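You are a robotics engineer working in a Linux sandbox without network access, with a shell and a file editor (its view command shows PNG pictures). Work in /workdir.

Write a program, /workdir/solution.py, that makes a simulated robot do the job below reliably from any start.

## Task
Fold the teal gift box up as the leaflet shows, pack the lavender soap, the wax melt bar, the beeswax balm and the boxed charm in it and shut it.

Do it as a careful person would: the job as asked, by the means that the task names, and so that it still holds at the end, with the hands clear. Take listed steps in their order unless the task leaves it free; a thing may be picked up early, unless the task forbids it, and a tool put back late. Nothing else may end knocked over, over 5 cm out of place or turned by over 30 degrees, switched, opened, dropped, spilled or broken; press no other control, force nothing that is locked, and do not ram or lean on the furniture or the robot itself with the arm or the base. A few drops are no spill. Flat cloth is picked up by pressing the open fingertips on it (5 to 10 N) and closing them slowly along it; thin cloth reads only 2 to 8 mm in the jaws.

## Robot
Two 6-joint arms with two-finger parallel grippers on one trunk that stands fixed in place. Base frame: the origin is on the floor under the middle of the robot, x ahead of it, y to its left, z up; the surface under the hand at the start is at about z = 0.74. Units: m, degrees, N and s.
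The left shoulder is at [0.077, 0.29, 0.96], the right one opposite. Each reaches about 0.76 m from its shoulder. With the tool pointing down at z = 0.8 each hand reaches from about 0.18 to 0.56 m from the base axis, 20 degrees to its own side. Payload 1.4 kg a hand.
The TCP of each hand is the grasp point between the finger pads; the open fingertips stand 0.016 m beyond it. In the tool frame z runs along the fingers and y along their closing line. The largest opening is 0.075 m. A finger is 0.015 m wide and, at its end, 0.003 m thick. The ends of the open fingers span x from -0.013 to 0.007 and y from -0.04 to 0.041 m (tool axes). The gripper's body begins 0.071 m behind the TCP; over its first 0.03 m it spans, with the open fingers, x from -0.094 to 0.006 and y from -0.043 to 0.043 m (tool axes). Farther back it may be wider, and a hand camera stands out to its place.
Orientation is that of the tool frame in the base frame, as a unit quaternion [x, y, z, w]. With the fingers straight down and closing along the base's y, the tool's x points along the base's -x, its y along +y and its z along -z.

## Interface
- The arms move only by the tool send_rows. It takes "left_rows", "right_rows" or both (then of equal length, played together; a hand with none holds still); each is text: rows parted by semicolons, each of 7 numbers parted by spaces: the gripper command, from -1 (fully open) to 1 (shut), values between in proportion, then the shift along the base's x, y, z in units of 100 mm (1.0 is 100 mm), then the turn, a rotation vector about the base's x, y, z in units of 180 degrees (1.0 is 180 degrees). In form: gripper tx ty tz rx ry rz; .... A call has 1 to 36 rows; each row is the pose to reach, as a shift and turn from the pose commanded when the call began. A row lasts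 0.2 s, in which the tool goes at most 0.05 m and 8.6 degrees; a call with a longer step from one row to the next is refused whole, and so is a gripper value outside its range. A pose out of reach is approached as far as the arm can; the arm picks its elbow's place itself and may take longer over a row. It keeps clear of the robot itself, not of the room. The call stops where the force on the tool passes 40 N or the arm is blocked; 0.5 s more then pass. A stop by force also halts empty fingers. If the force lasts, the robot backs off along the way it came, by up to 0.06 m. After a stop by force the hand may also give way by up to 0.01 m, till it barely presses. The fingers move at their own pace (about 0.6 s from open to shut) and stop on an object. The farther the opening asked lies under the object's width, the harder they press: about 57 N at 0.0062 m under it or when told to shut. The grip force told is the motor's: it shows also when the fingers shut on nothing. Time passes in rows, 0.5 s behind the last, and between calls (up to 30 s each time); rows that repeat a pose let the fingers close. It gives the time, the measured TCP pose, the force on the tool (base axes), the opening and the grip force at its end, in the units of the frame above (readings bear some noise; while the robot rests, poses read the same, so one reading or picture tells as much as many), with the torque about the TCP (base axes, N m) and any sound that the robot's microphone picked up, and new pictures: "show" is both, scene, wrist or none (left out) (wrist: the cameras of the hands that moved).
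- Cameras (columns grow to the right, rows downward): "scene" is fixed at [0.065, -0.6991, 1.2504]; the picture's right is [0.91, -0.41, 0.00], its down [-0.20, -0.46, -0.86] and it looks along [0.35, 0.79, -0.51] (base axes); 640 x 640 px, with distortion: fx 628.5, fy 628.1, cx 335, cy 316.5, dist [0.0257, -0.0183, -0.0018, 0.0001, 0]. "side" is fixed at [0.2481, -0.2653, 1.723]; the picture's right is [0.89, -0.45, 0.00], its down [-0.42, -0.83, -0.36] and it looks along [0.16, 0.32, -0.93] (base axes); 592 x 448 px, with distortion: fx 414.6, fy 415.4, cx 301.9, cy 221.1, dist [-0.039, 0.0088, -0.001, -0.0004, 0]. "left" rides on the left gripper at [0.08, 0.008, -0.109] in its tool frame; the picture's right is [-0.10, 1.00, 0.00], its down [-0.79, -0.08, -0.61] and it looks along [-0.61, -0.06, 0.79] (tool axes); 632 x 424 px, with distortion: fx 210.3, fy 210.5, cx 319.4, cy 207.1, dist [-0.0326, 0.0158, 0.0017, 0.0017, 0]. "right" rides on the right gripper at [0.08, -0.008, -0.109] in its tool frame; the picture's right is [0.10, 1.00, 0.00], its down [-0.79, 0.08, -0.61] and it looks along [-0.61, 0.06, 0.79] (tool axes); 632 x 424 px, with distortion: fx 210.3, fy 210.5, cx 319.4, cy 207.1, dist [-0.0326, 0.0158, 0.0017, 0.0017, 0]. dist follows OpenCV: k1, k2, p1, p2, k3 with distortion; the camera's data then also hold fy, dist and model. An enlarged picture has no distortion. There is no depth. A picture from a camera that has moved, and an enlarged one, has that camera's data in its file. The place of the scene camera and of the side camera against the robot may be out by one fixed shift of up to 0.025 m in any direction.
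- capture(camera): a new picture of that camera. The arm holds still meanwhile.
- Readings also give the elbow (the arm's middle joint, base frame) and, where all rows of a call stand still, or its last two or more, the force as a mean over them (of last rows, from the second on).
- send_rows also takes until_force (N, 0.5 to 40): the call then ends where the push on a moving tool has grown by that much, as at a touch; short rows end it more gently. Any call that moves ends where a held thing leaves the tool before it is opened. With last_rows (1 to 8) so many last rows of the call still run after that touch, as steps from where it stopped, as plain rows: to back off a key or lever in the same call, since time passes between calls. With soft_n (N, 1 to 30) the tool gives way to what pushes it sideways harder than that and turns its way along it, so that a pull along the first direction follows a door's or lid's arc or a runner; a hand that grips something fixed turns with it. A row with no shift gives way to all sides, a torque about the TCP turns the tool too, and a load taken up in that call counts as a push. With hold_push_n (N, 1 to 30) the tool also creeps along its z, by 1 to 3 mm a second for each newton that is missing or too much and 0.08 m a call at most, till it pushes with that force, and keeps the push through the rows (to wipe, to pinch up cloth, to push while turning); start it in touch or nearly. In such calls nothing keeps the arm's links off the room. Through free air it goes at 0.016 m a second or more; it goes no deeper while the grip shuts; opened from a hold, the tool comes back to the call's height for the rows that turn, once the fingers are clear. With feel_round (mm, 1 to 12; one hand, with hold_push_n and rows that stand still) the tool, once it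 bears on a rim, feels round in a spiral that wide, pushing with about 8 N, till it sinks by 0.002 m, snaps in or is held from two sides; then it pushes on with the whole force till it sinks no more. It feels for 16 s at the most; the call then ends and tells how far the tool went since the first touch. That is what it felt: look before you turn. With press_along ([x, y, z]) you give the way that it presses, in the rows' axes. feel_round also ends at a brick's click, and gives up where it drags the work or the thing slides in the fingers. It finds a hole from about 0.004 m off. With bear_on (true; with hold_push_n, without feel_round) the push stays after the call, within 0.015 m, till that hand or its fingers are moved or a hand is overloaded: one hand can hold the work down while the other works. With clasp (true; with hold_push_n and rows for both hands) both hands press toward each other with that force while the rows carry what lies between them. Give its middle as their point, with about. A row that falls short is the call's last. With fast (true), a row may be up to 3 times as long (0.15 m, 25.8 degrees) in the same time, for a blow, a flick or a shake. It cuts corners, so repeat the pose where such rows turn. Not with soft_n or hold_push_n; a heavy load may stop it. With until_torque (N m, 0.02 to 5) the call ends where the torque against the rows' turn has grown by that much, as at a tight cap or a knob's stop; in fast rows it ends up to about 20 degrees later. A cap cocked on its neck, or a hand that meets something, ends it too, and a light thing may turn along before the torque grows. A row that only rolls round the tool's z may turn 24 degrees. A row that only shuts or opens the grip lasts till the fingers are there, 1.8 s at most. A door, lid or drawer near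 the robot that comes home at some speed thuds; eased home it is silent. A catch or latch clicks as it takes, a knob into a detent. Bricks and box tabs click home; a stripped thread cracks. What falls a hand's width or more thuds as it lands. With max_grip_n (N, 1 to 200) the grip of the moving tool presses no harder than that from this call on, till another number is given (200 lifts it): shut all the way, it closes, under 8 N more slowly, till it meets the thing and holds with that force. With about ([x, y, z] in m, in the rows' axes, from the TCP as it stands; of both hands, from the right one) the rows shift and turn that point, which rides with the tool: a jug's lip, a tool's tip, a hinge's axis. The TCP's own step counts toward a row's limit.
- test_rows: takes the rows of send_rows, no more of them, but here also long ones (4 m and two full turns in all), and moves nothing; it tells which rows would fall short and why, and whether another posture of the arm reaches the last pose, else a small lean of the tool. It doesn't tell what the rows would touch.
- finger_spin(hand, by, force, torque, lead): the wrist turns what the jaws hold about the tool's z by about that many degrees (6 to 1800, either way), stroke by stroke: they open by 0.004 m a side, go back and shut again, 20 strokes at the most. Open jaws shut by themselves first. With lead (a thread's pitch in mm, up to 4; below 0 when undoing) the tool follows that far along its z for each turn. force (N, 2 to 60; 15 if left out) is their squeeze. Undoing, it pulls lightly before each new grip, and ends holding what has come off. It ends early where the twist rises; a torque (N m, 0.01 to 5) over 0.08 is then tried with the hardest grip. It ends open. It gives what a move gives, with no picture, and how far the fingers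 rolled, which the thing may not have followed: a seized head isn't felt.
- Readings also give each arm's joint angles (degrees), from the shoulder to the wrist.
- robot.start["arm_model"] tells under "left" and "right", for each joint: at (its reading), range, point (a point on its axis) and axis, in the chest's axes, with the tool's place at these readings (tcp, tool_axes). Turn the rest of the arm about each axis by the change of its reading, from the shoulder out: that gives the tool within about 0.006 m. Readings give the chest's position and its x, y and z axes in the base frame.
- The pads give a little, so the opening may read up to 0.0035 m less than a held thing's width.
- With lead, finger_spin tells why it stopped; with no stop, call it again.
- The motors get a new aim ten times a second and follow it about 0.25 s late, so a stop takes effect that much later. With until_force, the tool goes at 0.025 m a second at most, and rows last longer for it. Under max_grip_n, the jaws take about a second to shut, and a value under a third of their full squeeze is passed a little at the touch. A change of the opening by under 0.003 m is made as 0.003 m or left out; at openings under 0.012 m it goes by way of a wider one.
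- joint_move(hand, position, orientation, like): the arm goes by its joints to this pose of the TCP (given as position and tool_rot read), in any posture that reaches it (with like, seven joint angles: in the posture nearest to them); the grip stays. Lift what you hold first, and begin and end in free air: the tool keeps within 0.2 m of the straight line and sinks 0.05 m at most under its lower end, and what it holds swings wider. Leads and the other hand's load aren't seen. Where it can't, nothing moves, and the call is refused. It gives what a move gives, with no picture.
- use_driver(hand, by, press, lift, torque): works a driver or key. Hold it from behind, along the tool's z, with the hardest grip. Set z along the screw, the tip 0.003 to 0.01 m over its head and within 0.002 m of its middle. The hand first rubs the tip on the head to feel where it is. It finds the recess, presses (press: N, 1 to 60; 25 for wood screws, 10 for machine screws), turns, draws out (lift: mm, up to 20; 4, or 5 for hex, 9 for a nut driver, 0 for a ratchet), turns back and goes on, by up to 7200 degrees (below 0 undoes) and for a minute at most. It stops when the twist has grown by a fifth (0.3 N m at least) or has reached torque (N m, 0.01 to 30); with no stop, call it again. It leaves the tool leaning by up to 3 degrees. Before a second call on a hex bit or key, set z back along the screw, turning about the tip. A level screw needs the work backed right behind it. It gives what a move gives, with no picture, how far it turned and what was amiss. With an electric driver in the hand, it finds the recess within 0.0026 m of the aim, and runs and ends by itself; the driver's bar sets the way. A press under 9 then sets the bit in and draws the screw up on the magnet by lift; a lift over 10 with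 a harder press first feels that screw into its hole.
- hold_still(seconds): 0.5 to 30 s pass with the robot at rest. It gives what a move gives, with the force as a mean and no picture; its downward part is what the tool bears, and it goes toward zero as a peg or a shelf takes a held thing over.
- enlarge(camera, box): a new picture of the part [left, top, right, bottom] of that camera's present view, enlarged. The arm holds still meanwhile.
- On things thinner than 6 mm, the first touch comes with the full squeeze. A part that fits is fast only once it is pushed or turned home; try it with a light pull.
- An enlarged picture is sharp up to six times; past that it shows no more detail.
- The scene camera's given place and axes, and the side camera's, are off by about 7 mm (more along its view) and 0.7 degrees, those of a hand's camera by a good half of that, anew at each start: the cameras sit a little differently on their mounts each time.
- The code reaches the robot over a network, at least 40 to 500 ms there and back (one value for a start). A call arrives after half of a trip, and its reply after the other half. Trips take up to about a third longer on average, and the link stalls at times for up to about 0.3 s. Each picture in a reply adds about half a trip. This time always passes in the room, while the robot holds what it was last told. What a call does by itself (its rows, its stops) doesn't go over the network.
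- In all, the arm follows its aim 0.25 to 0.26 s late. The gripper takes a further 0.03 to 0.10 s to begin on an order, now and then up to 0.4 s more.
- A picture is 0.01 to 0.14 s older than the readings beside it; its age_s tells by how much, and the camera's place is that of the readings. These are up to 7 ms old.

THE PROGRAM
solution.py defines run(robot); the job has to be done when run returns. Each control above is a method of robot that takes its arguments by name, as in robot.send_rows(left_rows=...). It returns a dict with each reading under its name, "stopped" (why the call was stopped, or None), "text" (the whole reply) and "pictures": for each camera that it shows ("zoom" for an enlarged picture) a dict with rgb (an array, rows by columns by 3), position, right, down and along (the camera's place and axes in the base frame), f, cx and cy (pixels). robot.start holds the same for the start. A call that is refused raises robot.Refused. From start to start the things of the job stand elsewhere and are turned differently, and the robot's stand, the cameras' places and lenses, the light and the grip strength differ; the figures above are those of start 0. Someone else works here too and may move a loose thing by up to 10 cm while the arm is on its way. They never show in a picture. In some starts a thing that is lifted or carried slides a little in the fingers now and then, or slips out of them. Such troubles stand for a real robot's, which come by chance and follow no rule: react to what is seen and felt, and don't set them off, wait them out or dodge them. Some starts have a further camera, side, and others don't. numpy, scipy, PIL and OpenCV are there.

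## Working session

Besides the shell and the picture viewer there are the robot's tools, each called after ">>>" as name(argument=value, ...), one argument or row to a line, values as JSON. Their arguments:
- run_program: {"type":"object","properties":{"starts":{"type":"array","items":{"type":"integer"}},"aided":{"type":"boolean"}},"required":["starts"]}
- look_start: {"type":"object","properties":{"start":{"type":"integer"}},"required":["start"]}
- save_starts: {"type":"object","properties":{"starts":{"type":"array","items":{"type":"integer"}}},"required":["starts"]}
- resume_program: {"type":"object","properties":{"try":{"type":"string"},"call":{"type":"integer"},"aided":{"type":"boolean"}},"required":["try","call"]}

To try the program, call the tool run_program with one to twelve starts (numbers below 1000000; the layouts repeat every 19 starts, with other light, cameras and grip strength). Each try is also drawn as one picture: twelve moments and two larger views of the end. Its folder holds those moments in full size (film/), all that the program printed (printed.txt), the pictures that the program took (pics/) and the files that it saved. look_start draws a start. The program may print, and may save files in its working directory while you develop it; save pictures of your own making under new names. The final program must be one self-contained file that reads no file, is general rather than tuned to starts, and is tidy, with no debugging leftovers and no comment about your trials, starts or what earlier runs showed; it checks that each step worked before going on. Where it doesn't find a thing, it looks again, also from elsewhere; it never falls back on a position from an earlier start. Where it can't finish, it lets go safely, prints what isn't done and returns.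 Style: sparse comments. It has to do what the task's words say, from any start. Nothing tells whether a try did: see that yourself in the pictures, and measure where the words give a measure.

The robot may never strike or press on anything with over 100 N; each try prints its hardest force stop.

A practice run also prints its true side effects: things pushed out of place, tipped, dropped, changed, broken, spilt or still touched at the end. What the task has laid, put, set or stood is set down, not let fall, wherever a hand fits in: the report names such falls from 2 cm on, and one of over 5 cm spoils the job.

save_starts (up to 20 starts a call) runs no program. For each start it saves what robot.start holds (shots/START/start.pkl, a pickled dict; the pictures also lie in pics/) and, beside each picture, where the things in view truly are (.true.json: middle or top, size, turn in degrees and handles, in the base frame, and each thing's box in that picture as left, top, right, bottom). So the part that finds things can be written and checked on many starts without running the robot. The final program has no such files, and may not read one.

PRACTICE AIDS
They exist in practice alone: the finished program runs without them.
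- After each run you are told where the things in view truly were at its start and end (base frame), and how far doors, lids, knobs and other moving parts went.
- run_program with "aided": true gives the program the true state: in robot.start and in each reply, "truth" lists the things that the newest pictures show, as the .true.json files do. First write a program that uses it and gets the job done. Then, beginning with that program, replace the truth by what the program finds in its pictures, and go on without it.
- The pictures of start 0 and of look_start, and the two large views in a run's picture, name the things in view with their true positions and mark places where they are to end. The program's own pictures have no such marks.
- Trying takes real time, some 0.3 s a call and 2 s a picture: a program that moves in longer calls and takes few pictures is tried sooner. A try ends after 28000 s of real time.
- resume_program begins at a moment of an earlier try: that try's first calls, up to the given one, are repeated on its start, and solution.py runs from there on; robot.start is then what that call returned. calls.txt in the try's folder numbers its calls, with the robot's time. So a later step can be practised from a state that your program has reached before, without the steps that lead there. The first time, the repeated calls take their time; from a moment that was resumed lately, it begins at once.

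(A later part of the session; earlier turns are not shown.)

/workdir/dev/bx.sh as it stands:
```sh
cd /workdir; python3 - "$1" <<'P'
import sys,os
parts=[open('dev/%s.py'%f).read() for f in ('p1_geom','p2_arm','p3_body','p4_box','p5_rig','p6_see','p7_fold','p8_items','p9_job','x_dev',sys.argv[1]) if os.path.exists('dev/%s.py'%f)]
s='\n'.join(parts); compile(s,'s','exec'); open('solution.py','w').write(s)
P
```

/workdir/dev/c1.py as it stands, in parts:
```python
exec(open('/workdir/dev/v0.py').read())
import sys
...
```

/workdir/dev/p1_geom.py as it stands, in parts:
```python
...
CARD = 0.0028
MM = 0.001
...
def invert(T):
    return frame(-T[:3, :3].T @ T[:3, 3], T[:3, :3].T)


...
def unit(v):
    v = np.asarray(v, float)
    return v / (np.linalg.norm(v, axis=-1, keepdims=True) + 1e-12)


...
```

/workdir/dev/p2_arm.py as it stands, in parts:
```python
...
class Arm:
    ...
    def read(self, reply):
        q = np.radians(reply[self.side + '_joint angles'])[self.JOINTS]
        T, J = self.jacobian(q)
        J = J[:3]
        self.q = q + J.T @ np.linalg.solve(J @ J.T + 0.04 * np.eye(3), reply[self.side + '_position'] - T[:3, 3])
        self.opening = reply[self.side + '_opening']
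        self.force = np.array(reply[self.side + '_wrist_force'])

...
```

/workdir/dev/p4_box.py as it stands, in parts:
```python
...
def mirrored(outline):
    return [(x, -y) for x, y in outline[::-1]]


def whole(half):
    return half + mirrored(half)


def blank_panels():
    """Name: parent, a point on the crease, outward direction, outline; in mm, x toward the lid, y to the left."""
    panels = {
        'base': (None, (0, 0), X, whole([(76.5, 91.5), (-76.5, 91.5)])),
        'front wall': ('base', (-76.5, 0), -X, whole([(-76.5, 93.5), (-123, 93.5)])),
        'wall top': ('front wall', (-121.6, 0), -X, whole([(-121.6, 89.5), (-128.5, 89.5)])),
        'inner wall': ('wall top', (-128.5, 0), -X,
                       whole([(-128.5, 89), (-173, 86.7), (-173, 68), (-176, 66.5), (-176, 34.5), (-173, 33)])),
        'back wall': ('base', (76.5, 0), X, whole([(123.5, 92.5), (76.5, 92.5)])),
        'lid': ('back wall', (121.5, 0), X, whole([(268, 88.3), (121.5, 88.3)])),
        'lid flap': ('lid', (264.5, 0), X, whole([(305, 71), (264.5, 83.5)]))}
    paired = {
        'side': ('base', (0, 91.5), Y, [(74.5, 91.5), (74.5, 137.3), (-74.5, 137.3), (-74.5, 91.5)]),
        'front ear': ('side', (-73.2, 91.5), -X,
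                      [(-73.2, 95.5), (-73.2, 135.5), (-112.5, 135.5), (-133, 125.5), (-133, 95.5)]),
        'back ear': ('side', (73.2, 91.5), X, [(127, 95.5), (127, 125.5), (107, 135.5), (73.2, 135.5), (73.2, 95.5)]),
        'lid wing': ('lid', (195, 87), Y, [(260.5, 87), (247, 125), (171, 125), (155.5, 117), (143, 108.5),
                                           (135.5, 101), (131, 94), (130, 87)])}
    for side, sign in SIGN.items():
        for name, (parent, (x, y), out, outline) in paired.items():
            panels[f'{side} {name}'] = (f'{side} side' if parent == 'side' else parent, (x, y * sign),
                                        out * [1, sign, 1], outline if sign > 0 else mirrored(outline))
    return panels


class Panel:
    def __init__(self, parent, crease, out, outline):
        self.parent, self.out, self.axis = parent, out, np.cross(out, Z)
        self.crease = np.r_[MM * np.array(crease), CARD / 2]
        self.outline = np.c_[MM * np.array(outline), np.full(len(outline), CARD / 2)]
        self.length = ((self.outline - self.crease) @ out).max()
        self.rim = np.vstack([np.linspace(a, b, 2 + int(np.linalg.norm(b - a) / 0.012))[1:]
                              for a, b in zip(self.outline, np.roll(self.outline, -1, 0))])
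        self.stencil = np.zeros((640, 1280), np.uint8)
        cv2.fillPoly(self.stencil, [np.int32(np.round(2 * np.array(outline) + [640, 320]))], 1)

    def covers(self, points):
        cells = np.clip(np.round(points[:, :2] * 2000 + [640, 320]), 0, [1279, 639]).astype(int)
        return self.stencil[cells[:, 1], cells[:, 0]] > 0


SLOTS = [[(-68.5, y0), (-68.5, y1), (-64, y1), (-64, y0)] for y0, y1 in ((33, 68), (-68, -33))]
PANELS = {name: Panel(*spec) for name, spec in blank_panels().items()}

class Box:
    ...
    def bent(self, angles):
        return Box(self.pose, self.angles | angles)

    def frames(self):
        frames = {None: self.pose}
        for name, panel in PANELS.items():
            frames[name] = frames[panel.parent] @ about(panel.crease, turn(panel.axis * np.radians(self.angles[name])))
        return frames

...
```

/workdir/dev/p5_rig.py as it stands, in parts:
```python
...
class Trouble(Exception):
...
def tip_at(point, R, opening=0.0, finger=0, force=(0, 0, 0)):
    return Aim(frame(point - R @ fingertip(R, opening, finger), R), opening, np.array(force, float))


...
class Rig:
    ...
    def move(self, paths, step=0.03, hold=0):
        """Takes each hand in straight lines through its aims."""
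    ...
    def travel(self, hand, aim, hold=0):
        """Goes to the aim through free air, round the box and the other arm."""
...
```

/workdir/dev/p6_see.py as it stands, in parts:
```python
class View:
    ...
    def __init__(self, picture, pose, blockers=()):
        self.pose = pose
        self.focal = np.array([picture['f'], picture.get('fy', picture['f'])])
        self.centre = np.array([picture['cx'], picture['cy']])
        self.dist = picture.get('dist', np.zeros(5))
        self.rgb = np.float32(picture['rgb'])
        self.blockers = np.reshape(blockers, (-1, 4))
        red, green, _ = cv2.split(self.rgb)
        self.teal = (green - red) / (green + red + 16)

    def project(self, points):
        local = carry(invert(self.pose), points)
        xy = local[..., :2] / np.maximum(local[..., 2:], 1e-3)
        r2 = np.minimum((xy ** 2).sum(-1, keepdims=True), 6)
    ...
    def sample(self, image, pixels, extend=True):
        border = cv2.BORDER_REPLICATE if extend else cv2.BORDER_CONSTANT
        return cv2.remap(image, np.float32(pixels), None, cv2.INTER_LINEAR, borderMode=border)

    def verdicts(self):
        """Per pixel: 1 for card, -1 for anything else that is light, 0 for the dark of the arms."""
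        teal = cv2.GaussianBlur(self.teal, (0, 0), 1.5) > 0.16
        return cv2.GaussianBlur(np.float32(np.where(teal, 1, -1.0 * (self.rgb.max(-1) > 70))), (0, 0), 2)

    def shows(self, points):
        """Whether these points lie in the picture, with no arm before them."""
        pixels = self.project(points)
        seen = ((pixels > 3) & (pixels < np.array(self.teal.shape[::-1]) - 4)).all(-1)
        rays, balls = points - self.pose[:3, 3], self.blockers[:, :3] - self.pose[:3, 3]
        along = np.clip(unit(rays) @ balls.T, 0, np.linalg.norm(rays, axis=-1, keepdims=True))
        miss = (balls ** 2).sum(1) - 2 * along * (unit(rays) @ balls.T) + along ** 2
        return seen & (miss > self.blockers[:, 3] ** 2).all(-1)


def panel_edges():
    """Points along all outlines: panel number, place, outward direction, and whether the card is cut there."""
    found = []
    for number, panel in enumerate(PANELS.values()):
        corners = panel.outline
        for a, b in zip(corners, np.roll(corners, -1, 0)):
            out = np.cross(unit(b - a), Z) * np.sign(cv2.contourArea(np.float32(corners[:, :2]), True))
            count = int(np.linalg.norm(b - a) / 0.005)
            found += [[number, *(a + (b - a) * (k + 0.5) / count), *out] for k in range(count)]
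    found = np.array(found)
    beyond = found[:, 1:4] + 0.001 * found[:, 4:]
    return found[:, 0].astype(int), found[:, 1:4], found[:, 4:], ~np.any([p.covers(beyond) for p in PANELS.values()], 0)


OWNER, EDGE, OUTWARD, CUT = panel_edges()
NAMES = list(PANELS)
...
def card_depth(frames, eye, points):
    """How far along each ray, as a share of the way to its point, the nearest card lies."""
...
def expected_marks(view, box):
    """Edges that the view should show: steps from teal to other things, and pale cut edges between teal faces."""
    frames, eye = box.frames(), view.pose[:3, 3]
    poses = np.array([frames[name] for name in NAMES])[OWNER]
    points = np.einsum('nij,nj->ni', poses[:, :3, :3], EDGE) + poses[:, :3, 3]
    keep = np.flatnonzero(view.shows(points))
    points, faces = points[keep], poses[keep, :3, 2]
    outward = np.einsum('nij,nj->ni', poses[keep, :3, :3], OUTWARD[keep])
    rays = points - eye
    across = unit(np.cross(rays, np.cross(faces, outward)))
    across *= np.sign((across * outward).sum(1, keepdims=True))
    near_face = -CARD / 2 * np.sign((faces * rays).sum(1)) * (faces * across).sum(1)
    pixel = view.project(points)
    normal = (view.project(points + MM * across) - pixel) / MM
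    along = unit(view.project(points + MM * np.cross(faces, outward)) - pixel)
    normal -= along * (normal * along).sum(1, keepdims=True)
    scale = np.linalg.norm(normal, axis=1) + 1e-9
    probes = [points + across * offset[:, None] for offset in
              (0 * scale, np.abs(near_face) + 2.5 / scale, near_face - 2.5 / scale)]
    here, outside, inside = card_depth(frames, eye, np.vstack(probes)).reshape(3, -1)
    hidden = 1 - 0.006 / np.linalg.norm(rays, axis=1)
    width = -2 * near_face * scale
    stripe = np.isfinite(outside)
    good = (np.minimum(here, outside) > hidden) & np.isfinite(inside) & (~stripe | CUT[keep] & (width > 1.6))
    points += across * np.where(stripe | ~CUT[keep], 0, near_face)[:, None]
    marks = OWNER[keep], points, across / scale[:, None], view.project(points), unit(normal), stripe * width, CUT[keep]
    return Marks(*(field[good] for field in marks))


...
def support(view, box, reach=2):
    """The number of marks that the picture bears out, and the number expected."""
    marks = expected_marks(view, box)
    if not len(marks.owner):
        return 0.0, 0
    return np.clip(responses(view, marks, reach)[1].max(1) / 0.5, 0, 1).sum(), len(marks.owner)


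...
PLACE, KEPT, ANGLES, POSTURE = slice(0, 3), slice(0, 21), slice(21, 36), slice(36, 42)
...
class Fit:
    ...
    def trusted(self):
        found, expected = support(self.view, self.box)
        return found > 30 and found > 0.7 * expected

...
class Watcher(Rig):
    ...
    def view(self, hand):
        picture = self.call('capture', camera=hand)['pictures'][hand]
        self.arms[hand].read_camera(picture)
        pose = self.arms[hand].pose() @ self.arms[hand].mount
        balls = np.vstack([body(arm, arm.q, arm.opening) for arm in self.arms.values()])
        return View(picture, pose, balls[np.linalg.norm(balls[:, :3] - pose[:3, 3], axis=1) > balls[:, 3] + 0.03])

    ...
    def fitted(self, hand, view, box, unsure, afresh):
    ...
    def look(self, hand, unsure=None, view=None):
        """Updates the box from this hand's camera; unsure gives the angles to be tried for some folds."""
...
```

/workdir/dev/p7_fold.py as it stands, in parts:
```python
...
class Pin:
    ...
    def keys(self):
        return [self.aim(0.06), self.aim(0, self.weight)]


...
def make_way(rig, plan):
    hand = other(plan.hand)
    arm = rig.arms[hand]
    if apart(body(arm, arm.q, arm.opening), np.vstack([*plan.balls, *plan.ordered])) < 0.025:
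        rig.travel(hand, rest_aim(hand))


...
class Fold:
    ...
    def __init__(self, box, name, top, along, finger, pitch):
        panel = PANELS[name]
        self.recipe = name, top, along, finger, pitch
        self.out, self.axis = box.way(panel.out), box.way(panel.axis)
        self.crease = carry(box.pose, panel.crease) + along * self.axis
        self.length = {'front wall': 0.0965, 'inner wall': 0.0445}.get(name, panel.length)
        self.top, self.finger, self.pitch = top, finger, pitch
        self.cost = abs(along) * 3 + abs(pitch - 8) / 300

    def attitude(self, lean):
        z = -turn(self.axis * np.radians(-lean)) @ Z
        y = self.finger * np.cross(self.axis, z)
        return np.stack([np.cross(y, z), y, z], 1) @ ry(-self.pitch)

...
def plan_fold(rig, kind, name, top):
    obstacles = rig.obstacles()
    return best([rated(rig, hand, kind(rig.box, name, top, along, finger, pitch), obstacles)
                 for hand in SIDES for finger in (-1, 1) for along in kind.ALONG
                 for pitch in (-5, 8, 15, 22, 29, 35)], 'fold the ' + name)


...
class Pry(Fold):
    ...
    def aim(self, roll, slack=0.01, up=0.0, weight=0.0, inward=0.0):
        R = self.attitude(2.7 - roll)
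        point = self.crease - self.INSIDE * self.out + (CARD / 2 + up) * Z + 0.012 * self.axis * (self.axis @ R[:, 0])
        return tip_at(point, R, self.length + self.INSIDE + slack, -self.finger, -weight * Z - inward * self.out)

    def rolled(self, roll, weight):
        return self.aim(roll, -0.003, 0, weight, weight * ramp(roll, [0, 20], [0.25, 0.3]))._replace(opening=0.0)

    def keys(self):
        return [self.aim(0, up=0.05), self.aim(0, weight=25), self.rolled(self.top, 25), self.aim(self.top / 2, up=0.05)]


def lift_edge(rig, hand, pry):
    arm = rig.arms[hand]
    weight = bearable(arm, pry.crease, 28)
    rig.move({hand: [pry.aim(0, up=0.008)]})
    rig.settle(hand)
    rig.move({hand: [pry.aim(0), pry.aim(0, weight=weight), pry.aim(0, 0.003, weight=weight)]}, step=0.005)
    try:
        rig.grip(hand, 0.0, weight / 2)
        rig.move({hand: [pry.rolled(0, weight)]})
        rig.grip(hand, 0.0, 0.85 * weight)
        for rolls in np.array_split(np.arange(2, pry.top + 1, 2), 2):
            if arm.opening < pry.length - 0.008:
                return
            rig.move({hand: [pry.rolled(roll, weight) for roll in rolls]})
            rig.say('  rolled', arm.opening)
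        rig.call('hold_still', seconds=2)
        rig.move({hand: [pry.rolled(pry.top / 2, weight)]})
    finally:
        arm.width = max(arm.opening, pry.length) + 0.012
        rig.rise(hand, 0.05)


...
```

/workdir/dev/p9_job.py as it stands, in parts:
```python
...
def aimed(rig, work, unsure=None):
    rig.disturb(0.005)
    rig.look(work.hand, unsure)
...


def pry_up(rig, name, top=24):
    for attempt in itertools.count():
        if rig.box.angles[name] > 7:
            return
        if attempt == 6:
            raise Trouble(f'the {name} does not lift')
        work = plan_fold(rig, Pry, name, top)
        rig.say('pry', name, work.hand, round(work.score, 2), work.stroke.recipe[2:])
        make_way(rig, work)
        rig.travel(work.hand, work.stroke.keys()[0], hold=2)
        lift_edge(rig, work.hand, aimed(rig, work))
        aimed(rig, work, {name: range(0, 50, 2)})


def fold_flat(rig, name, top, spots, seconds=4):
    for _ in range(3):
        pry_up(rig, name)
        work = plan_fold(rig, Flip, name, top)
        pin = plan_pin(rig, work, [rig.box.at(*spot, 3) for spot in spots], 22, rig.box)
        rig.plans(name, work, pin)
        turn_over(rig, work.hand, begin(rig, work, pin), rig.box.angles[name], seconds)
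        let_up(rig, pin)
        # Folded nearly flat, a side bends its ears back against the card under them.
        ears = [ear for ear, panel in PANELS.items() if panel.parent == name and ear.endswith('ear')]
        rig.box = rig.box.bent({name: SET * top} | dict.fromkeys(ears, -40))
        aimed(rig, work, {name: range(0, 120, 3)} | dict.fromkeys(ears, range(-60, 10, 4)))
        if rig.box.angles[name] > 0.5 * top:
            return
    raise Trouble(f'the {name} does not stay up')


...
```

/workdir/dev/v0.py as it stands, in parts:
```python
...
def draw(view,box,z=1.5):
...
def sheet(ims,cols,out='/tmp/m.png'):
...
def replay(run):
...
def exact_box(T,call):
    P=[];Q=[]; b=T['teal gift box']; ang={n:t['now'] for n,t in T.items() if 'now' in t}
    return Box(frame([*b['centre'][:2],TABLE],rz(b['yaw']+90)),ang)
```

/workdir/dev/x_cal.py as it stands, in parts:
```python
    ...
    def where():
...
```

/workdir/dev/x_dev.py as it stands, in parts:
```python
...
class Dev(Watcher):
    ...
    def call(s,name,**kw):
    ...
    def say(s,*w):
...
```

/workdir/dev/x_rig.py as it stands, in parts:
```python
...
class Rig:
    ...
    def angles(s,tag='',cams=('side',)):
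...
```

View /tmp/m.png

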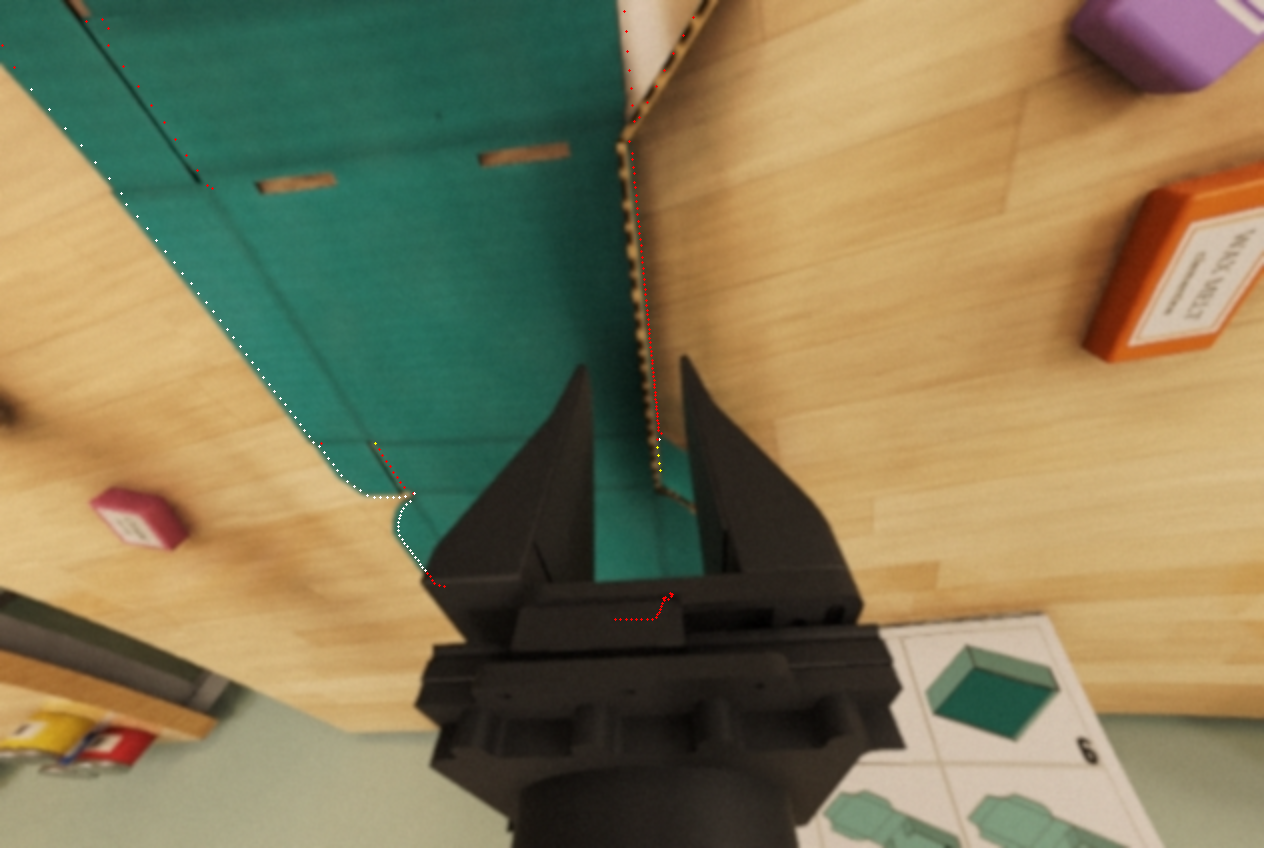

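```bash
cd /workdir/dev; python3 - <<'P'
s=open('p4_box.py').read()
s=s.replace("'base': (None, (0, 0), X, whole([(76.5, 91.5), (-76.5, 91.5)])),","'base': (None, (0, 0), X, whole([(76.5, 91.5), (-76.5, 91.5)]), slot, mirrored(slot)),")
s=s.replace('''outline; in mm, x toward the lid, y to the left."""
''','''outline, holes; in mm, x toward the lid."""
    slot = [(-72.7, 32), (-72.7, 69), (-68, 69), (-68, 32)]
''')
old=s[s.index("class Panel:"):s.index("    def covers")]
new='''class Panel:
    def __init__(self, parent, crease, out, *contours):
        self.parent, self.out, self.axis = parent, out, np.cross(out, Z)
        self.crease = np.r_[MM * np.array(crease), CARD / 2]
        self.contours = [np.c_[MM * np.array(contour), np.full(len(contour), CARD / 2)] for contour in contours]
        outline = self.contours[0]
        self.length = ((outline - self.crease) @ out).max()
        self.rim = np.vstack([np.linspace(a, b, 2 + int(np.linalg.norm(b - a) / 0.012))[1:]
                              for a, b in zip(outline, np.roll(outline, -1, 0))])
        self.stencil = np.zeros((640, 1280), np.uint8)
        cv2.fillPoly(self.stencil, [np.int32(np.round(2 * np.array(contour) + [640, 320])) for contour in contours], 1)

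'''
s=s.replace(old,new)
s=s.replace("SLOTS = [[(-68.5, y0), (-68.5, y1), (-64, y1), (-64, y0)] for y0, y1 in ((33, 68), (-68, -33))]\n","")
open('p4_box.py','w').write(s)
s=open('p6_see.py').read()
old=s[s.index("        corners = panel.outline\n"):s.index("    found = np.array(found)")]
new='''        for hole, corners in enumerate(panel.contours):
            sense = np.sign(cv2.contourArea(np.float32(corners[:, :2]), True)) * (-1 if hole else 1)
            for a, b in zip(corners, np.roll(corners, -1, 0)):
                out, count = np.cross(unit(b - a), Z) * sense, int(np.linalg.norm(b - a) / 0.0045)
                found += [[number, *(a + (b - a) * (k + 0.5) / count), *out] for k in range(count)]
'''
s=s.replace(old,new)
s=s.replace('''        self.teal = (green - red) / (green + red + 16)
''','''        self.teal = (green - red) / (green + red + 16)
        self.card = cv2.GaussianBlur(self.teal, (0, 0), 1.5) > 0.16
        dark = np.float32((self.rgb.max(-1) < 70) & ~self.card)
        self.arms = cv2.dilate(cv2.erode(dark, np.ones((7, 7))), np.ones((13, 13)))
''')
s=s.replace('''        teal = cv2.GaussianBlur(self.teal, (0, 0), 1.5) > 0.16
        return cv2.GaussianBlur(np.float32(np.where(teal, 1,''','''        return cv2.GaussianBlur(np.float32(np.where(self.card, 1,''')
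s=s.replace('''- 4)).all(-1)
''','''- 4)).all(-1)
        seen &= self.sample(self.arms, pixels[None])[0] < 0.5
''')
s=s.replace('''              (0 * scale, np.abs(near_face) + 2.5 / scale, near_face - 2.5 / scale)]
    here, outside, inside = card_depth(frames, eye, np.vstack(probes)).reshape(3, -1)''','''              (0 * scale, np.abs(near_face) + 2.5 / scale, np.abs(near_face) + 4.5 / scale, near_face - 2.5 / scale)]
    here, outside, further, inside = card_depth(frames, eye, np.vstack(probes)).reshape(4, -1)''')
s=s.replace("    good = (np.minimum(here, outside) > hidden) & np.isfinite(inside) & (~stripe | CUT[keep] & (width > 1.6))","    good = (np.minimum(here, outside) > hidden) & np.isfinite(inside) \\\n        & np.where(stripe, CUT[keep] & (width > 1.6), np.isinf(further))")
s=s.replace("found > 0.7 * expected","found > 0.62 * expected")
open('p6_see.py','w').write(s)
s=open('p7_fold.py').read()
s=s.replace('''        R = self.attitude(2.7 - roll)
        point = self.crease - self.INSIDE * self.out + (CARD / 2 + up) * Z + 0.012 * self.axis * (self.axis @ R[:, 0])
        return tip_at(point, R, self.length + self.INSIDE + slack, -self.finger, -weight * Z - inward * self.out)
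''','''        point = self.crease - self.INSIDE * self.out + (CARD / 2 + up) * Z
        return tip_at(point, self.attitude(2.7 - roll), self.length + self.INSIDE + slack, -self.finger,
                      -weight * Z - inward * self.out)
''').replace("[0.25, 0.3]","[0.22, 0.26]").replace("{'front wall': 0.0965, 'inner wall': 0.0445}.get(name, panel.length)","panel.length")
s=s.replace('''            if arm.opening < pry.length - 0.008:
                return
            rig.move({hand: [pry.rolled(roll, weight) for roll in rolls]})
            rig.say('  rolled', arm.opening)
        rig.call('hold_still', seconds=2)
        rig.move({hand: [pry.rolled(pry.top / 2, weight)]})
''','''            rig.move({hand: [pry.rolled(roll, weight) for roll in rolls]})
            rig.say('  rolled', arm.opening)
            if arm.opening < pry.length - 0.006:
                return False
        rig.call('hold_still', seconds=2)
        rig.move({hand: [pry.rolled(pry.top / 2, weight)]})
        return True
''')
open('p7_fold.py','w').write(s)
s=open('p9_job.py').read()
old=s[s.index("def pry_up"):s.index("def fold_flat")]
new='''def pry_up(rig, name):
    for _ in range(4):
        work = plan_fold(rig, Pry, name, 28)
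        rig.say('pry', name, work.hand, round(work.score, 2), work.stroke.recipe[2:])
        make_way(rig, work)
        rig.travel(work.hand, work.stroke.keys()[0], hold=2)
        if lift_edge(rig, work.hand, aimed(rig, work)):
            rig.box = rig.box.bent({name: 12})
            aimed(rig, work, {name: range(8, 30, 2)})
            return
    raise Trouble(f'the {name} does not lift')


'''
s=s.replace(old,new).replace("        pry_up(rig, name)\n","        if rig.box.angles[name] < 15:\n            pry_up(rig, name)\n")
open('p9_job.py','w').write(s)
P
sh /workdir/dev/bx.sh e13; cat > v5.py <<'P'
exec(open('/workdir/dev/v0.py').read())
import sys
for run in sys.argv[1:]:
    out=[]
    for k,g,r in replay(run):
        try: f=g.look(k['hand'],k['unsure']); a,b=support(f.view,g.box); t=k['truth']['teal gift box']; out.append('%d:%.2f'%(k['call'],a/b))
        except Trouble: out.append('%d:LOST'%k['call'])
    print(run,*out)
P
python3 v5.py 050_start6 050_start11
```

```text
050_start6 3:0.99 4:0.99 8:0.96 10:0.92 12:0.95 14:1.00 18:0.97 21:0.92 23:0.99 25:0.99 43:0.98 56:0.94 58:0.99 71:0.94 73:0.99 86:0.95 92:0.93 107:0.96 110:LOST
050_start11 3:0.99 4:0.99 8:0.96 10:0.91 12:0.96 14:0.98 18:0.97 21:0.93 23:0.98 25:0.99 43:0.98 56:0.94 58:0.97 71:0.95 77:0.91 91:0.96 94:0.67 100:0.91 103:0.97 116:0.97 118:0.96 131:0.96 137:0.96 151:0.96 156:0.91 165:0.90 171:0.98 179:0.99 185:0.98 193:0.98 199:0.74 207:0.97 209:0.98 219:0.97 221:0.97 231:0.97 233:0.97 243:0.96 245:0.97 255:0.96 257:0.97 267:0.97 269:0.96 279:0.97
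```

```bash
cd /workdir/dev; cat > v6.py <<'P'
exec(open('/workdir/dev/v0.py').read())
import sys
ims=[]
for a in sys.argv[1:]:
  run,c=a.split(':')
  for k,g,r in replay(run):
    if k['call']==int(c):
        v=g.view(k['hand']); f=g.fitted(k['hand'],v,g.box,k['unsure'] or {},False); print(support(v,g.box),support(f.view,f.box),(f.state[:3]*1000),np.degrees(f.state[ANGLES]).round(),np.degrees(f.state[POSTURE]))
        ims.append(draw(f.view,f.box,1))
sheet(ims,2)
P
python3 v6.py 050_start6:110 050_start11:94 050_start11:199
```

```text
(np.float32(102.28855), 225) (np.float32(129.17532), 225) [-2.36 -0.54  0.08] [ 0. -0. -0.  0.  0.  0.  0.  0.  0.  0.  0. -0. -0. -0.  0.] [-0.09 -0.03 -0.01  0.11  0.11 -0.03]
(np.float32(145.60709), 233) (np.float32(158.8588), 236) [-0.77 -0.88 -4.03] [ 0.  0.  0.  0. -0. -0. -0. -0.  1.  1.  0. -0. -0. -0. -0.] [-0.08 -0.04 -0.02  0.02  0.13  0.  ]
(np.float32(142.74203), 226) (np.float32(169.18764), 229) [1.58 0.54 5.14] [ 0. -0. -0.  0.  0.  0.  0.  0.  0.  0.  0.  2. -1.  1. -0.] [ 0.   -0.01 -0.01  0.01  0.02 -0.01]
```

View /tmp/m.png

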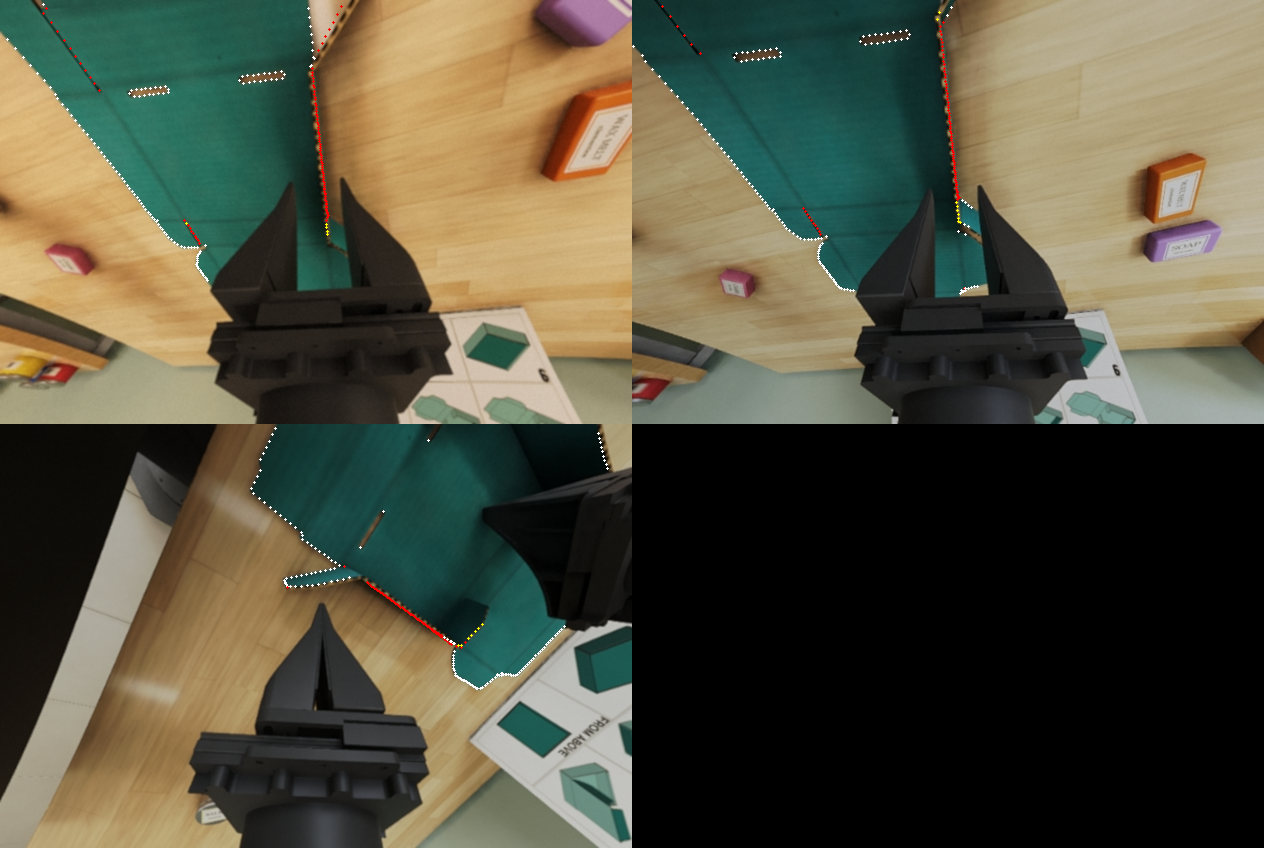

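```bash
cd /workdir/dev; python3 - <<'P'
s=open('p6_see.py').read()
s=s.replace('''    keep = np.flatnonzero(view.shows(points))
''','''    planes = np.array([invert(frames[name])[2] for name in NAMES]) - [0, 0, 0, CARD / 2]
    edge_on = planes[np.abs(planes @ [*eye, 1]) < 0.016]
    keep = np.flatnonzero(view.shows(points) & (np.abs(points @ edge_on[:, :3].T + edge_on[:, 3]) > 0.003).all(1))
''')
s=s.replace("found > 0.62 * expected","found > 0.68 * expected")
open('p6_see.py','w').write(s)
P
sh /workdir/dev/bx.sh e13; python3 v5.py 050_start6 050_start11
```

```text
050_start6 3:0.99 4:0.99 8:0.96 10:0.92 12:0.95 14:1.00 18:0.97 21:0.92 23:0.99 25:0.99 43:0.98 56:0.94 58:0.99 71:0.94 73:0.99 86:0.95 92:0.93 107:0.96 110:0.85
050_start11 3:0.99 4:0.99 8:0.96 10:0.91 12:0.96 14:0.98 18:0.97 21:0.93 23:0.98 25:0.99 43:0.98 56:0.94 58:0.97 71:0.95 77:0.91 91:0.96 94:0.90 100:0.89 103:0.97 116:0.97 118:0.96 131:0.96 137:0.96 151:0.96 156:0.99 165:0.98 171:0.97 179:0.99 185:1.00 193:0.98 199:0.98 207:0.97 209:0.98 219:0.96 221:0.97 231:0.96 233:0.97 243:0.97 245:0.97 255:0.97 257:0.97 267:0.97 269:0.96 279:0.97
```

>>> run_program(
  starts=[6,11],
  aided=true,
)

```text
start 6: the program ran to its end; ended at 596 s after 305 calls; force stops 0; side effects: gw box inner is still touched; picture: runs/051_start6/film.png
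truly, at the start (base frame, m): teal gift box middle [0.386, -0.015, 0.741], turned -100.0 degrees; lavender soap middle [0.34, 0.211, 0.749], turned -44.0 degrees; teal gift box inside top [0.388, -0.015, 0.743], turned -100.0 degrees; wax melt bar middle [0.445, 0.23, 0.748], turned -3.0 degrees; beeswax balm middle [0.358, -0.214, 0.749], turned -13.0 degrees; boxed charm middle [0.567, -0.224, 0.748], turned -34.0 degrees; teal gift box right front ear middle [0.267, -0.11, 0.741], turned to -0.0 degrees (shut 90.0, open 0.0); teal gift box left front ear middle [0.305, 0.115, 0.741], turned to -0.0 degrees (shut 90.0, open 0.0); teal gift box right side middle [0.367, -0.127, 0.741], turned to 0.0 degrees (shut 90.0, open 0.0); teal gift box left side middle [0.406, 0.098, 0.741], turned to 0.0 degrees (shut 90.0, open 0.0); teal gift box front wall middle [0.288, 0.002, 0.741], turned to -0.0 degrees (shut 90.0, open 0.0); teal gift box wall top middle [0.263, 0.006, 0.741], turned to -0.0 degrees (shut 90.0, open 0.0); teal gift box inner wall middle [0.238, 0.011, 0.741], turned to -0.0 degrees (shut 90.0, open 0.0); teal gift box right back ear middle [0.464, -0.144, 0.741], turned to 0.0 degrees (shut 90.0, open 0.0); teal gift box left back ear middle [0.503, 0.081, 0.741], turned to 0.0 degrees (shut 90.0, open 0.0); teal gift box back wall middle [0.484, -0.032, 0.741], turned to -0.0 degrees (shut 90.0, open 0.0)
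truly, at the end (base frame, m): teal gift box middle [0.388, -0.006, 0.741], turned 179.0 degrees; lavender soap middle [0.365, 0.234, 0.749], turned -23.0 degrees; teal gift box inside top [0.388, -0.008, 0.743], turned 179.0 degrees; wax melt bar middle [0.445, 0.23, 0.748], turned -3.0 degrees; beeswax balm middle [0.332, -0.419, 0.749], turned -14.0 degrees; boxed charm middle [0.449, -0.42, 0.748], turned -34.0 degrees; teal gift box inner wall middle [0.389, 0.062, 0.801], turned to 3.6 degrees (shut 90.0, open 0.0); teal gift box wall top middle [0.39, 0.082, 0.786], turned to 69.2 degrees (shut 90.0, open 0.0); teal gift box front wall middle [0.39, 0.078, 0.763], turned to 71.2 degrees (shut 90.0, open 0.0); teal gift box left front ear middle [0.452, 0.067, 0.764], turned to 88.5 degrees (shut 90.0, open 0.0); teal gift box right front ear middle [0.326, 0.068, 0.764], turned to 88.5 degrees (shut 90.0, open 0.0); teal gift box left back ear middle [0.454, -0.082, 0.764], turned to 86.5 degrees (shut 90.0, open 0.0); teal gift box right back ear middle [0.321, -0.08, 0.764], turned to 85.8 degrees (shut 90.0, open 0.0); teal gift box back wall middle [0.387, -0.106, 0.741], turned to -0.0 degrees (shut 90.0, open 0.0); teal gift box left side middle [0.48, -0.008, 0.764], turned to 89.9 degrees (shut 90.0, open 0.0); teal gift box right side middle [0.297, -0.005, 0.764], turned to 89.9 degrees (shut 90.0, open 0.0)
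truly, parts that move: teal gift box right front ear turns from 90 (shut) to 0 (open) degrees: -0 at the start, -76.5 to 135.1 on the way, 88.5 at the end; teal gift box left front ear turns from 90 (shut) to 0 (open) degrees: -0 at the start, -75.7 to 140.6 on the way, 88.5 at the end; teal gift box right side turns from 90 (shut) to 0 (open) degrees: 0 at the start, 0 to 160.1 on the way, 89.9 at the end; teal gift box left side turns from 90 (shut) to 0 (open) degrees: 0 at the start, 0 to 159.8 on the way, 89.9 at the end; teal gift box front wall turns from 90 (shut) to 0 (open) degrees: -0 at the start, -0 to 90.7 on the way, 71.2 at the end; teal gift box wall top turns from 90 (shut) to 0 (open) degrees: -0 at the start, -0 to 97.5 on the way, 69.2 at the end; teal gift box inner wall turns from 90 (shut) to 0 (open) degrees: -0 at the start, -0 to 13.3 on the way, 3.6 at the end; teal gift box right back ear turns from 90 (shut) to 0 (open) degrees: 0 at the start, -76.5 to 151.1 on the way, 85.8 at the end
178 pry left lid wing left 0.63 (-0.02, 1, 29)
180  look l 125/128 [3 4 0] 
188   rolled 0.0469
189   rolled 0.0436
193  look l 89/91 [2 3 0] llwg=12/13~2
left lid wing left 0.95 (0, 1, 22) pin 0.73 17 [195.  -5.] [ 0.25  0.4  -0.88]
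199  look l 104/109 [3 2 0] 
211  look l 178/180 [4 5 0] llwg=100/101~1
211 pry right lid wing right 0.13 (0, -1, 35)
213  look r 108/111 [-1  2  0] 
221   rolled 0.0492
222   rolled 0.0432
226  look r 106/107 [-2  2  0] rlwg=14/14~2
right lid wing right 0.95 (0, -1, 22) pin 0.67 17 [195.   5.] [ 0.33 -0.33 -0.89]
232  look r 107/109 [-1  3  0] 
244  look r 171/173 [0 2 0] rlwg=98/100~1
checkpoint wings call 244 t 506.0
244 haul left right side 0.83
247  look l 92/106 [3 2 0] 
249   grip 0.0023
253  look l 111/119 [3 3 0] 
checkpoint B call 253 t 525.2
256  look r 116/125 [3 4 0] 
258   grip 0.0023
260  look l 178/193 [2 0 0] 
263 lifted right side [0.388, -0.001, 0.758] -180.0 9 lfer=81 lber=86 rse=77 rfer=77 rber=85 rlwg=100
266 lowered [0.388, -0.005, 0.742] 179.0 0 fwl=7 wtp=3 iwl=3 rse=86
268 led [0.388, -0.005, 0.741] 179.0 0 fwl=49 wtp=7 iwl=6 lfer=84 rfer=83
272  look l 301/327 [3 0 0] fwl=25/24~1
front left 1.0 (0, 1, 8) pin 0.8 22 [30.  0.] [-0.01  0.39 -0.92]
277  look l 145/156 [3 2 0] 
checkpoint pinned call 277 t 568.4
280 110 [-60.27   0.97  83.11] [0.389, -0.005, 0.741] 179.0 0 fwl=90 wtp=14 iwl=12 lse=86 lfer=90 rse=83 rfer=91
282 140 [-42.96   1.23  69.68] [0.389, -0.005, 0.741] 179.0 0 wtp=46 rfer=93
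284 180 [-40.99   2.1   63.16] [0.389, -0.005, 0.741] 179.0 0 wtp=56 lfer=92 rse=85
286 0.042 [-44.45   2.65  59.75] [-1.7  2.2 20.7] [0.389, -0.005, 0.741] 179.0 0 wtp=60 iwl=10
288 0.032 [-43.17   2.71  56.76] [-2.7  2.4 21.3] [0.389, -0.005, 0.741] 179.0 0 wtp=65
290 0.022 [-41.77   2.42  52.44] [-3.2  1.4 23.1] [0.389, -0.005, 0.741] 179.0 0 wtp=73 rse=87
292 0.012 [-42.23   2.92  49.14] [-3.4  0.4 27.3] [0.389, -0.005, 0.741] 179.0 0 wtp=80 lse=88
checkpoint plunged call 292 t 585.3
294 clamp [-58.3    3.12  48.97] 0.0149 [0.389, -0.005, 0.741] 179.0 0 wtp=85 iwl=5 rse=89 rfer=91
296 squeezed 15 [-67.74   3.89  48.79] 0.0 [0.389, -0.005, 0.741] 179.0 0 wtp=88 iwl=1 lfer=90
298 squeezed 25 [-67.74   3.89  48.79] 0.0 [0.389, -0.005, 0.741] 179.0 0 
300 squeezed 35 [-67.74   3.89  48.79] 0.0 [0.389, -0.005, 0.741] 179.0 0 
303 free [0.389, -0.005, 0.741] 179.0 0 fwl=73 wtp=69 iwl=3 rfer=88
305  look l 81/103 [2 3 1] fwl=69/71~2 wtp=90/69~4 iwl=90/4~4 lfer=79/88~4 rfer=76/88~4
checkpoint front call 305 t 596.1

start 11: the program ran to its end; ended at 568 s after 305 calls; force stops 0; side effects: gw box inner is still touched; picture: runs/051_start11/film.png
truly, at the start (base frame, m): teal gift box middle [0.321, -0.014, 0.741], turned -98.0 degrees; lavender soap middle [0.537, 0.291, 0.749], turned 97.0 degrees; teal gift box inside top [0.323, -0.014, 0.743], turned -98.0 degrees; wax melt bar middle [0.45, 0.259, 0.748], turned 10.0 degrees; beeswax balm middle [0.235, -0.243, 0.749], turned 24.0 degrees; boxed charm middle [0.4, -0.397, 0.748], turned -47.0 degrees; teal gift box right side middle [0.305, -0.127, 0.741], turned to 0.0 degrees (shut 90.0, open 0.0); teal gift box left side middle [0.337, 0.099, 0.741], turned to 0.0 degrees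 (shut 90.0, open 0.0); teal gift box left front ear middle [0.236, 0.113, 0.741], turned to -0.0 degrees (shut 90.0, open 0.0); teal gift box right back ear middle [0.403, -0.141, 0.741], turned to 0.0 degrees (shut 90.0, open 0.0); teal gift box right front ear middle [0.204, -0.113, 0.741], turned to -0.0 degrees (shut 90.0, open 0.0); teal gift box left back ear middle [0.435, 0.085, 0.741], turned to 0.0 degrees (shut 90.0, open 0.0); teal gift box front wall middle [0.223, 0.0, 0.741], turned to -0.0 degrees (shut 90.0, open 0.0); teal gift box wall top middle [0.197, 0.004, 0.741], turned to -0.0 degrees (shut 90.0, open 0.0); teal gift box back wall middle [0.419, -0.028, 0.741], turned to -0.0 degrees (shut 90.0, open 0.0); teal gift box inner wall middle [0.172, 0.007, 0.741], turned to -0.0 degrees (shut 90.0, open 0.0)
truly, at the end (base frame, m): teal gift box middle [0.388, -0.028, 0.741], turned -179.0 degrees; lavender soap middle [0.537, 0.291, 0.749], turned 97.0 degrees; teal gift box inside top [0.388, -0.03, 0.743], turned -179.0 degrees; wax melt bar middle [0.45, 0.259, 0.748], turned 10.0 degrees; beeswax balm middle [0.329, -0.414, 0.749], turned 24.0 degrees; boxed charm middle [0.455, -0.417, 0.748], turned -46.0 degrees; teal gift box inner wall middle [0.387, 0.06, 0.806], turned to 1.5 degrees (shut 90.0, open 0.0); teal gift box wall top middle [0.386, 0.071, 0.783], turned to 54.2 degrees (shut 90.0, open 0.0); teal gift box front wall middle [0.387, 0.06, 0.761], turned to 58.3 degrees (shut 90.0, open 0.0); teal gift box left front ear middle [0.45, 0.047, 0.764], turned to 87.7 degrees (shut 90.0, open 0.0); teal gift box right front ear middle [0.324, 0.045, 0.764], turned to 87.7 degrees (shut 90.0, open 0.0); teal gift box left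 back ear middle [0.455, -0.099, 0.764], turned to 92.2 degrees (shut 90.0, open 0.0); teal gift box right back ear middle [0.323, -0.103, 0.764], turned to 88.8 degrees (shut 90.0, open 0.0); teal gift box right side middle [0.297, -0.03, 0.764], turned to 89.9 degrees (shut 90.0, open 0.0); teal gift box left side middle [0.48, -0.026, 0.764], turned to 89.9 degrees (shut 90.0, open 0.0); teal gift box back wall middle [0.39, -0.127, 0.741], turned to -0.0 degrees (shut 90.0, open 0.0)
truly, parts that move: teal gift box right side turns from 90 (shut) to 0 (open) degrees: 0 at the start, 0 to 159.5 on the way, 89.9 at the end; teal gift box left side turns from 90 (shut) to 0 (open) degrees: 0 at the start, 0 to 159.9 on the way, 89.9 at the end; teal gift box left front ear turns from 90 (shut) to 0 (open) degrees: -0 at the start, -75.9 to 137.9 on the way, 87.7 at the end; teal gift box right back ear turns from 90 (shut) to 0 (open) degrees: 0 at the start, -74.8 to 154.4 on the way, 88.8 at the end; teal gift box right front ear turns from 90 (shut) to 0 (open) degrees: -0 at the start, -74.8 to 138.6 on the way, 87.7 at the end; teal gift box left back ear turns from 90 (shut) to 0 (open) degrees: 0 at the start, -75.9 to 162.3 on the way, 92.2 at the end; teal gift box front wall turns from 90 (shut) to 0 (open) degrees: -0 at the start, -0 to 90.9 on the way, 58.3 at the end; teal gift box wall top turns from 90 (shut) to 0 (open) degrees: -0 at the start, -0 to 93.1 on the way, 54.2 at the end
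9   rolled 0.0397
193  look l 96/99 [-3  4 -1] llwg=10/10~2
left lid wing left 0.98 (0, 1, 15) pin 0.78 17 [195. -20.] [ 0.21  0.24 -0.95]
199  look l 114/117 [-3  2 -1] 
211  look l 181/186 [-1  5 -1] llwg=101/100~1
211 pry right lid wing right 0.6 (0.02, -1, 29)
213  look r 118/121 [-4  3 -1] 
221   rolled 0.049
222   rolled 0.0333
226  look r 90/91 [-6  0  0] rlwg=13/13~2
right lid wing right 0.98 (0, -1, 15) pin 0.78 17 [195.  20.] [ 0.2  -0.25 -0.95]
232  look r 109/111 [-3  1 -1] 
244  look r 172/174 [-1  0 -1] rlwg=97/99~1
checkpoint wings call 244 t 480.5
244 haul left right side 0.83
247  look l 125/150 [ 0  1 -1] 
249   grip 0.0023
253  look l 112/124 [-1  1  0] 
checkpoint B call 253 t 499.3
256  look r 112/115 [-1  1 -1] 
258   grip 0.0023
260  look l 196/203 [-1 -1  0] 
263 lifted right side [0.387, -0.002, 0.756] -179.0 9 lfer=79 lber=92 rse=77 rfer=79 rber=88 rlwg=99
266 lowered [0.388, -0.005, 0.742] -179.0 0 fwl=7 wtp=4 iwl=3 rse=86
268 led [0.388, -0.005, 0.741] -179.0 0 fwl=48 wtp=7 iwl=6 lfer=82 rfer=83
272  look l 323/333 [-2 -1  0] fwl=25/23~1
front left 1.0 (0, 1, 8) pin 0.77 22 [30.  0.] [ 0.21  0.43 -0.88]
277  look l 161/166 [-1  1 -1] 
checkpoint pinned call 277 t 541.9
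280 110 [-62.35  -0.05  81.46] [0.388, -0.005, 0.741] -179.0 0 fwl=90 wtp=13 iwl=11 lse=83 lfer=91 rse=84 rfer=91
282 140 [-45.7   -0.13  69.1 ] [0.388, -0.005, 0.741] -179.0 0 wtp=44 iwl=13 lfer=94 rfer=94
284 180 [-42.83   0.53  60.02] [0.388, -0.005, 0.741] -179.0 0 wtp=57 lfer=95
286 0.042 [-46.42   0.94  56.53] [-3.1  1.  18.2] [0.388, -0.005, 0.741] -179.0 0 wtp=62 iwl=11 rfer=97
288 0.032 [-45.49   0.88  52.71] [-2.3  1.6 22.4] [0.388, -0.005, 0.741] -179.0 0 wtp=68 lse=85 lfer=97
290 0.022 [-44.44   1.    48.81] [-3.1  2.  24. ] [0.388, -0.005, 0.741] -179.0 0 wtp=76 rse=86
292 0.012 [-45.32   1.29  45.33] [-3.2  0.3 26.9] [0.388, -0.005, 0.741] -179.0 0 wtp=83 lse=88 lfer=95 rfer=95
checkpoint plunged call 292 t 557.6
294 clamp [-60.93   2.27  46.24] 0.0165 [0.388, -0.005, 0.741] -179.0 0 wtp=91 iwl=6 lse=89 lfer=89 rse=89 rfer=89
296 squeezed 15 [-72.29   3.1   48.08] 0.0 [0.388, -0.005, 0.741] -179.0 0 wtp=83 iwl=1
298 squeezed 25 [-72.46   3.27  48.09] 0.0 [0.388, -0.005, 0.741] -179.0 0 
300 squeezed 35 [-72.46   3.27  48.09] 0.0 [0.388, -0.005, 0.741] -179.0 0 
303 free [0.388, -0.005, 0.741] -179.0 0 fwl=77 wtp=57
305  look l 75/103 [-4 24  0] fwl=93/58~8 wtp=90/54~4 iwl=90/2~4 lfer=79/88~4 rse=86/90~4 rfer=78/88~4
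checkpoint front call 305 t 567.7
```

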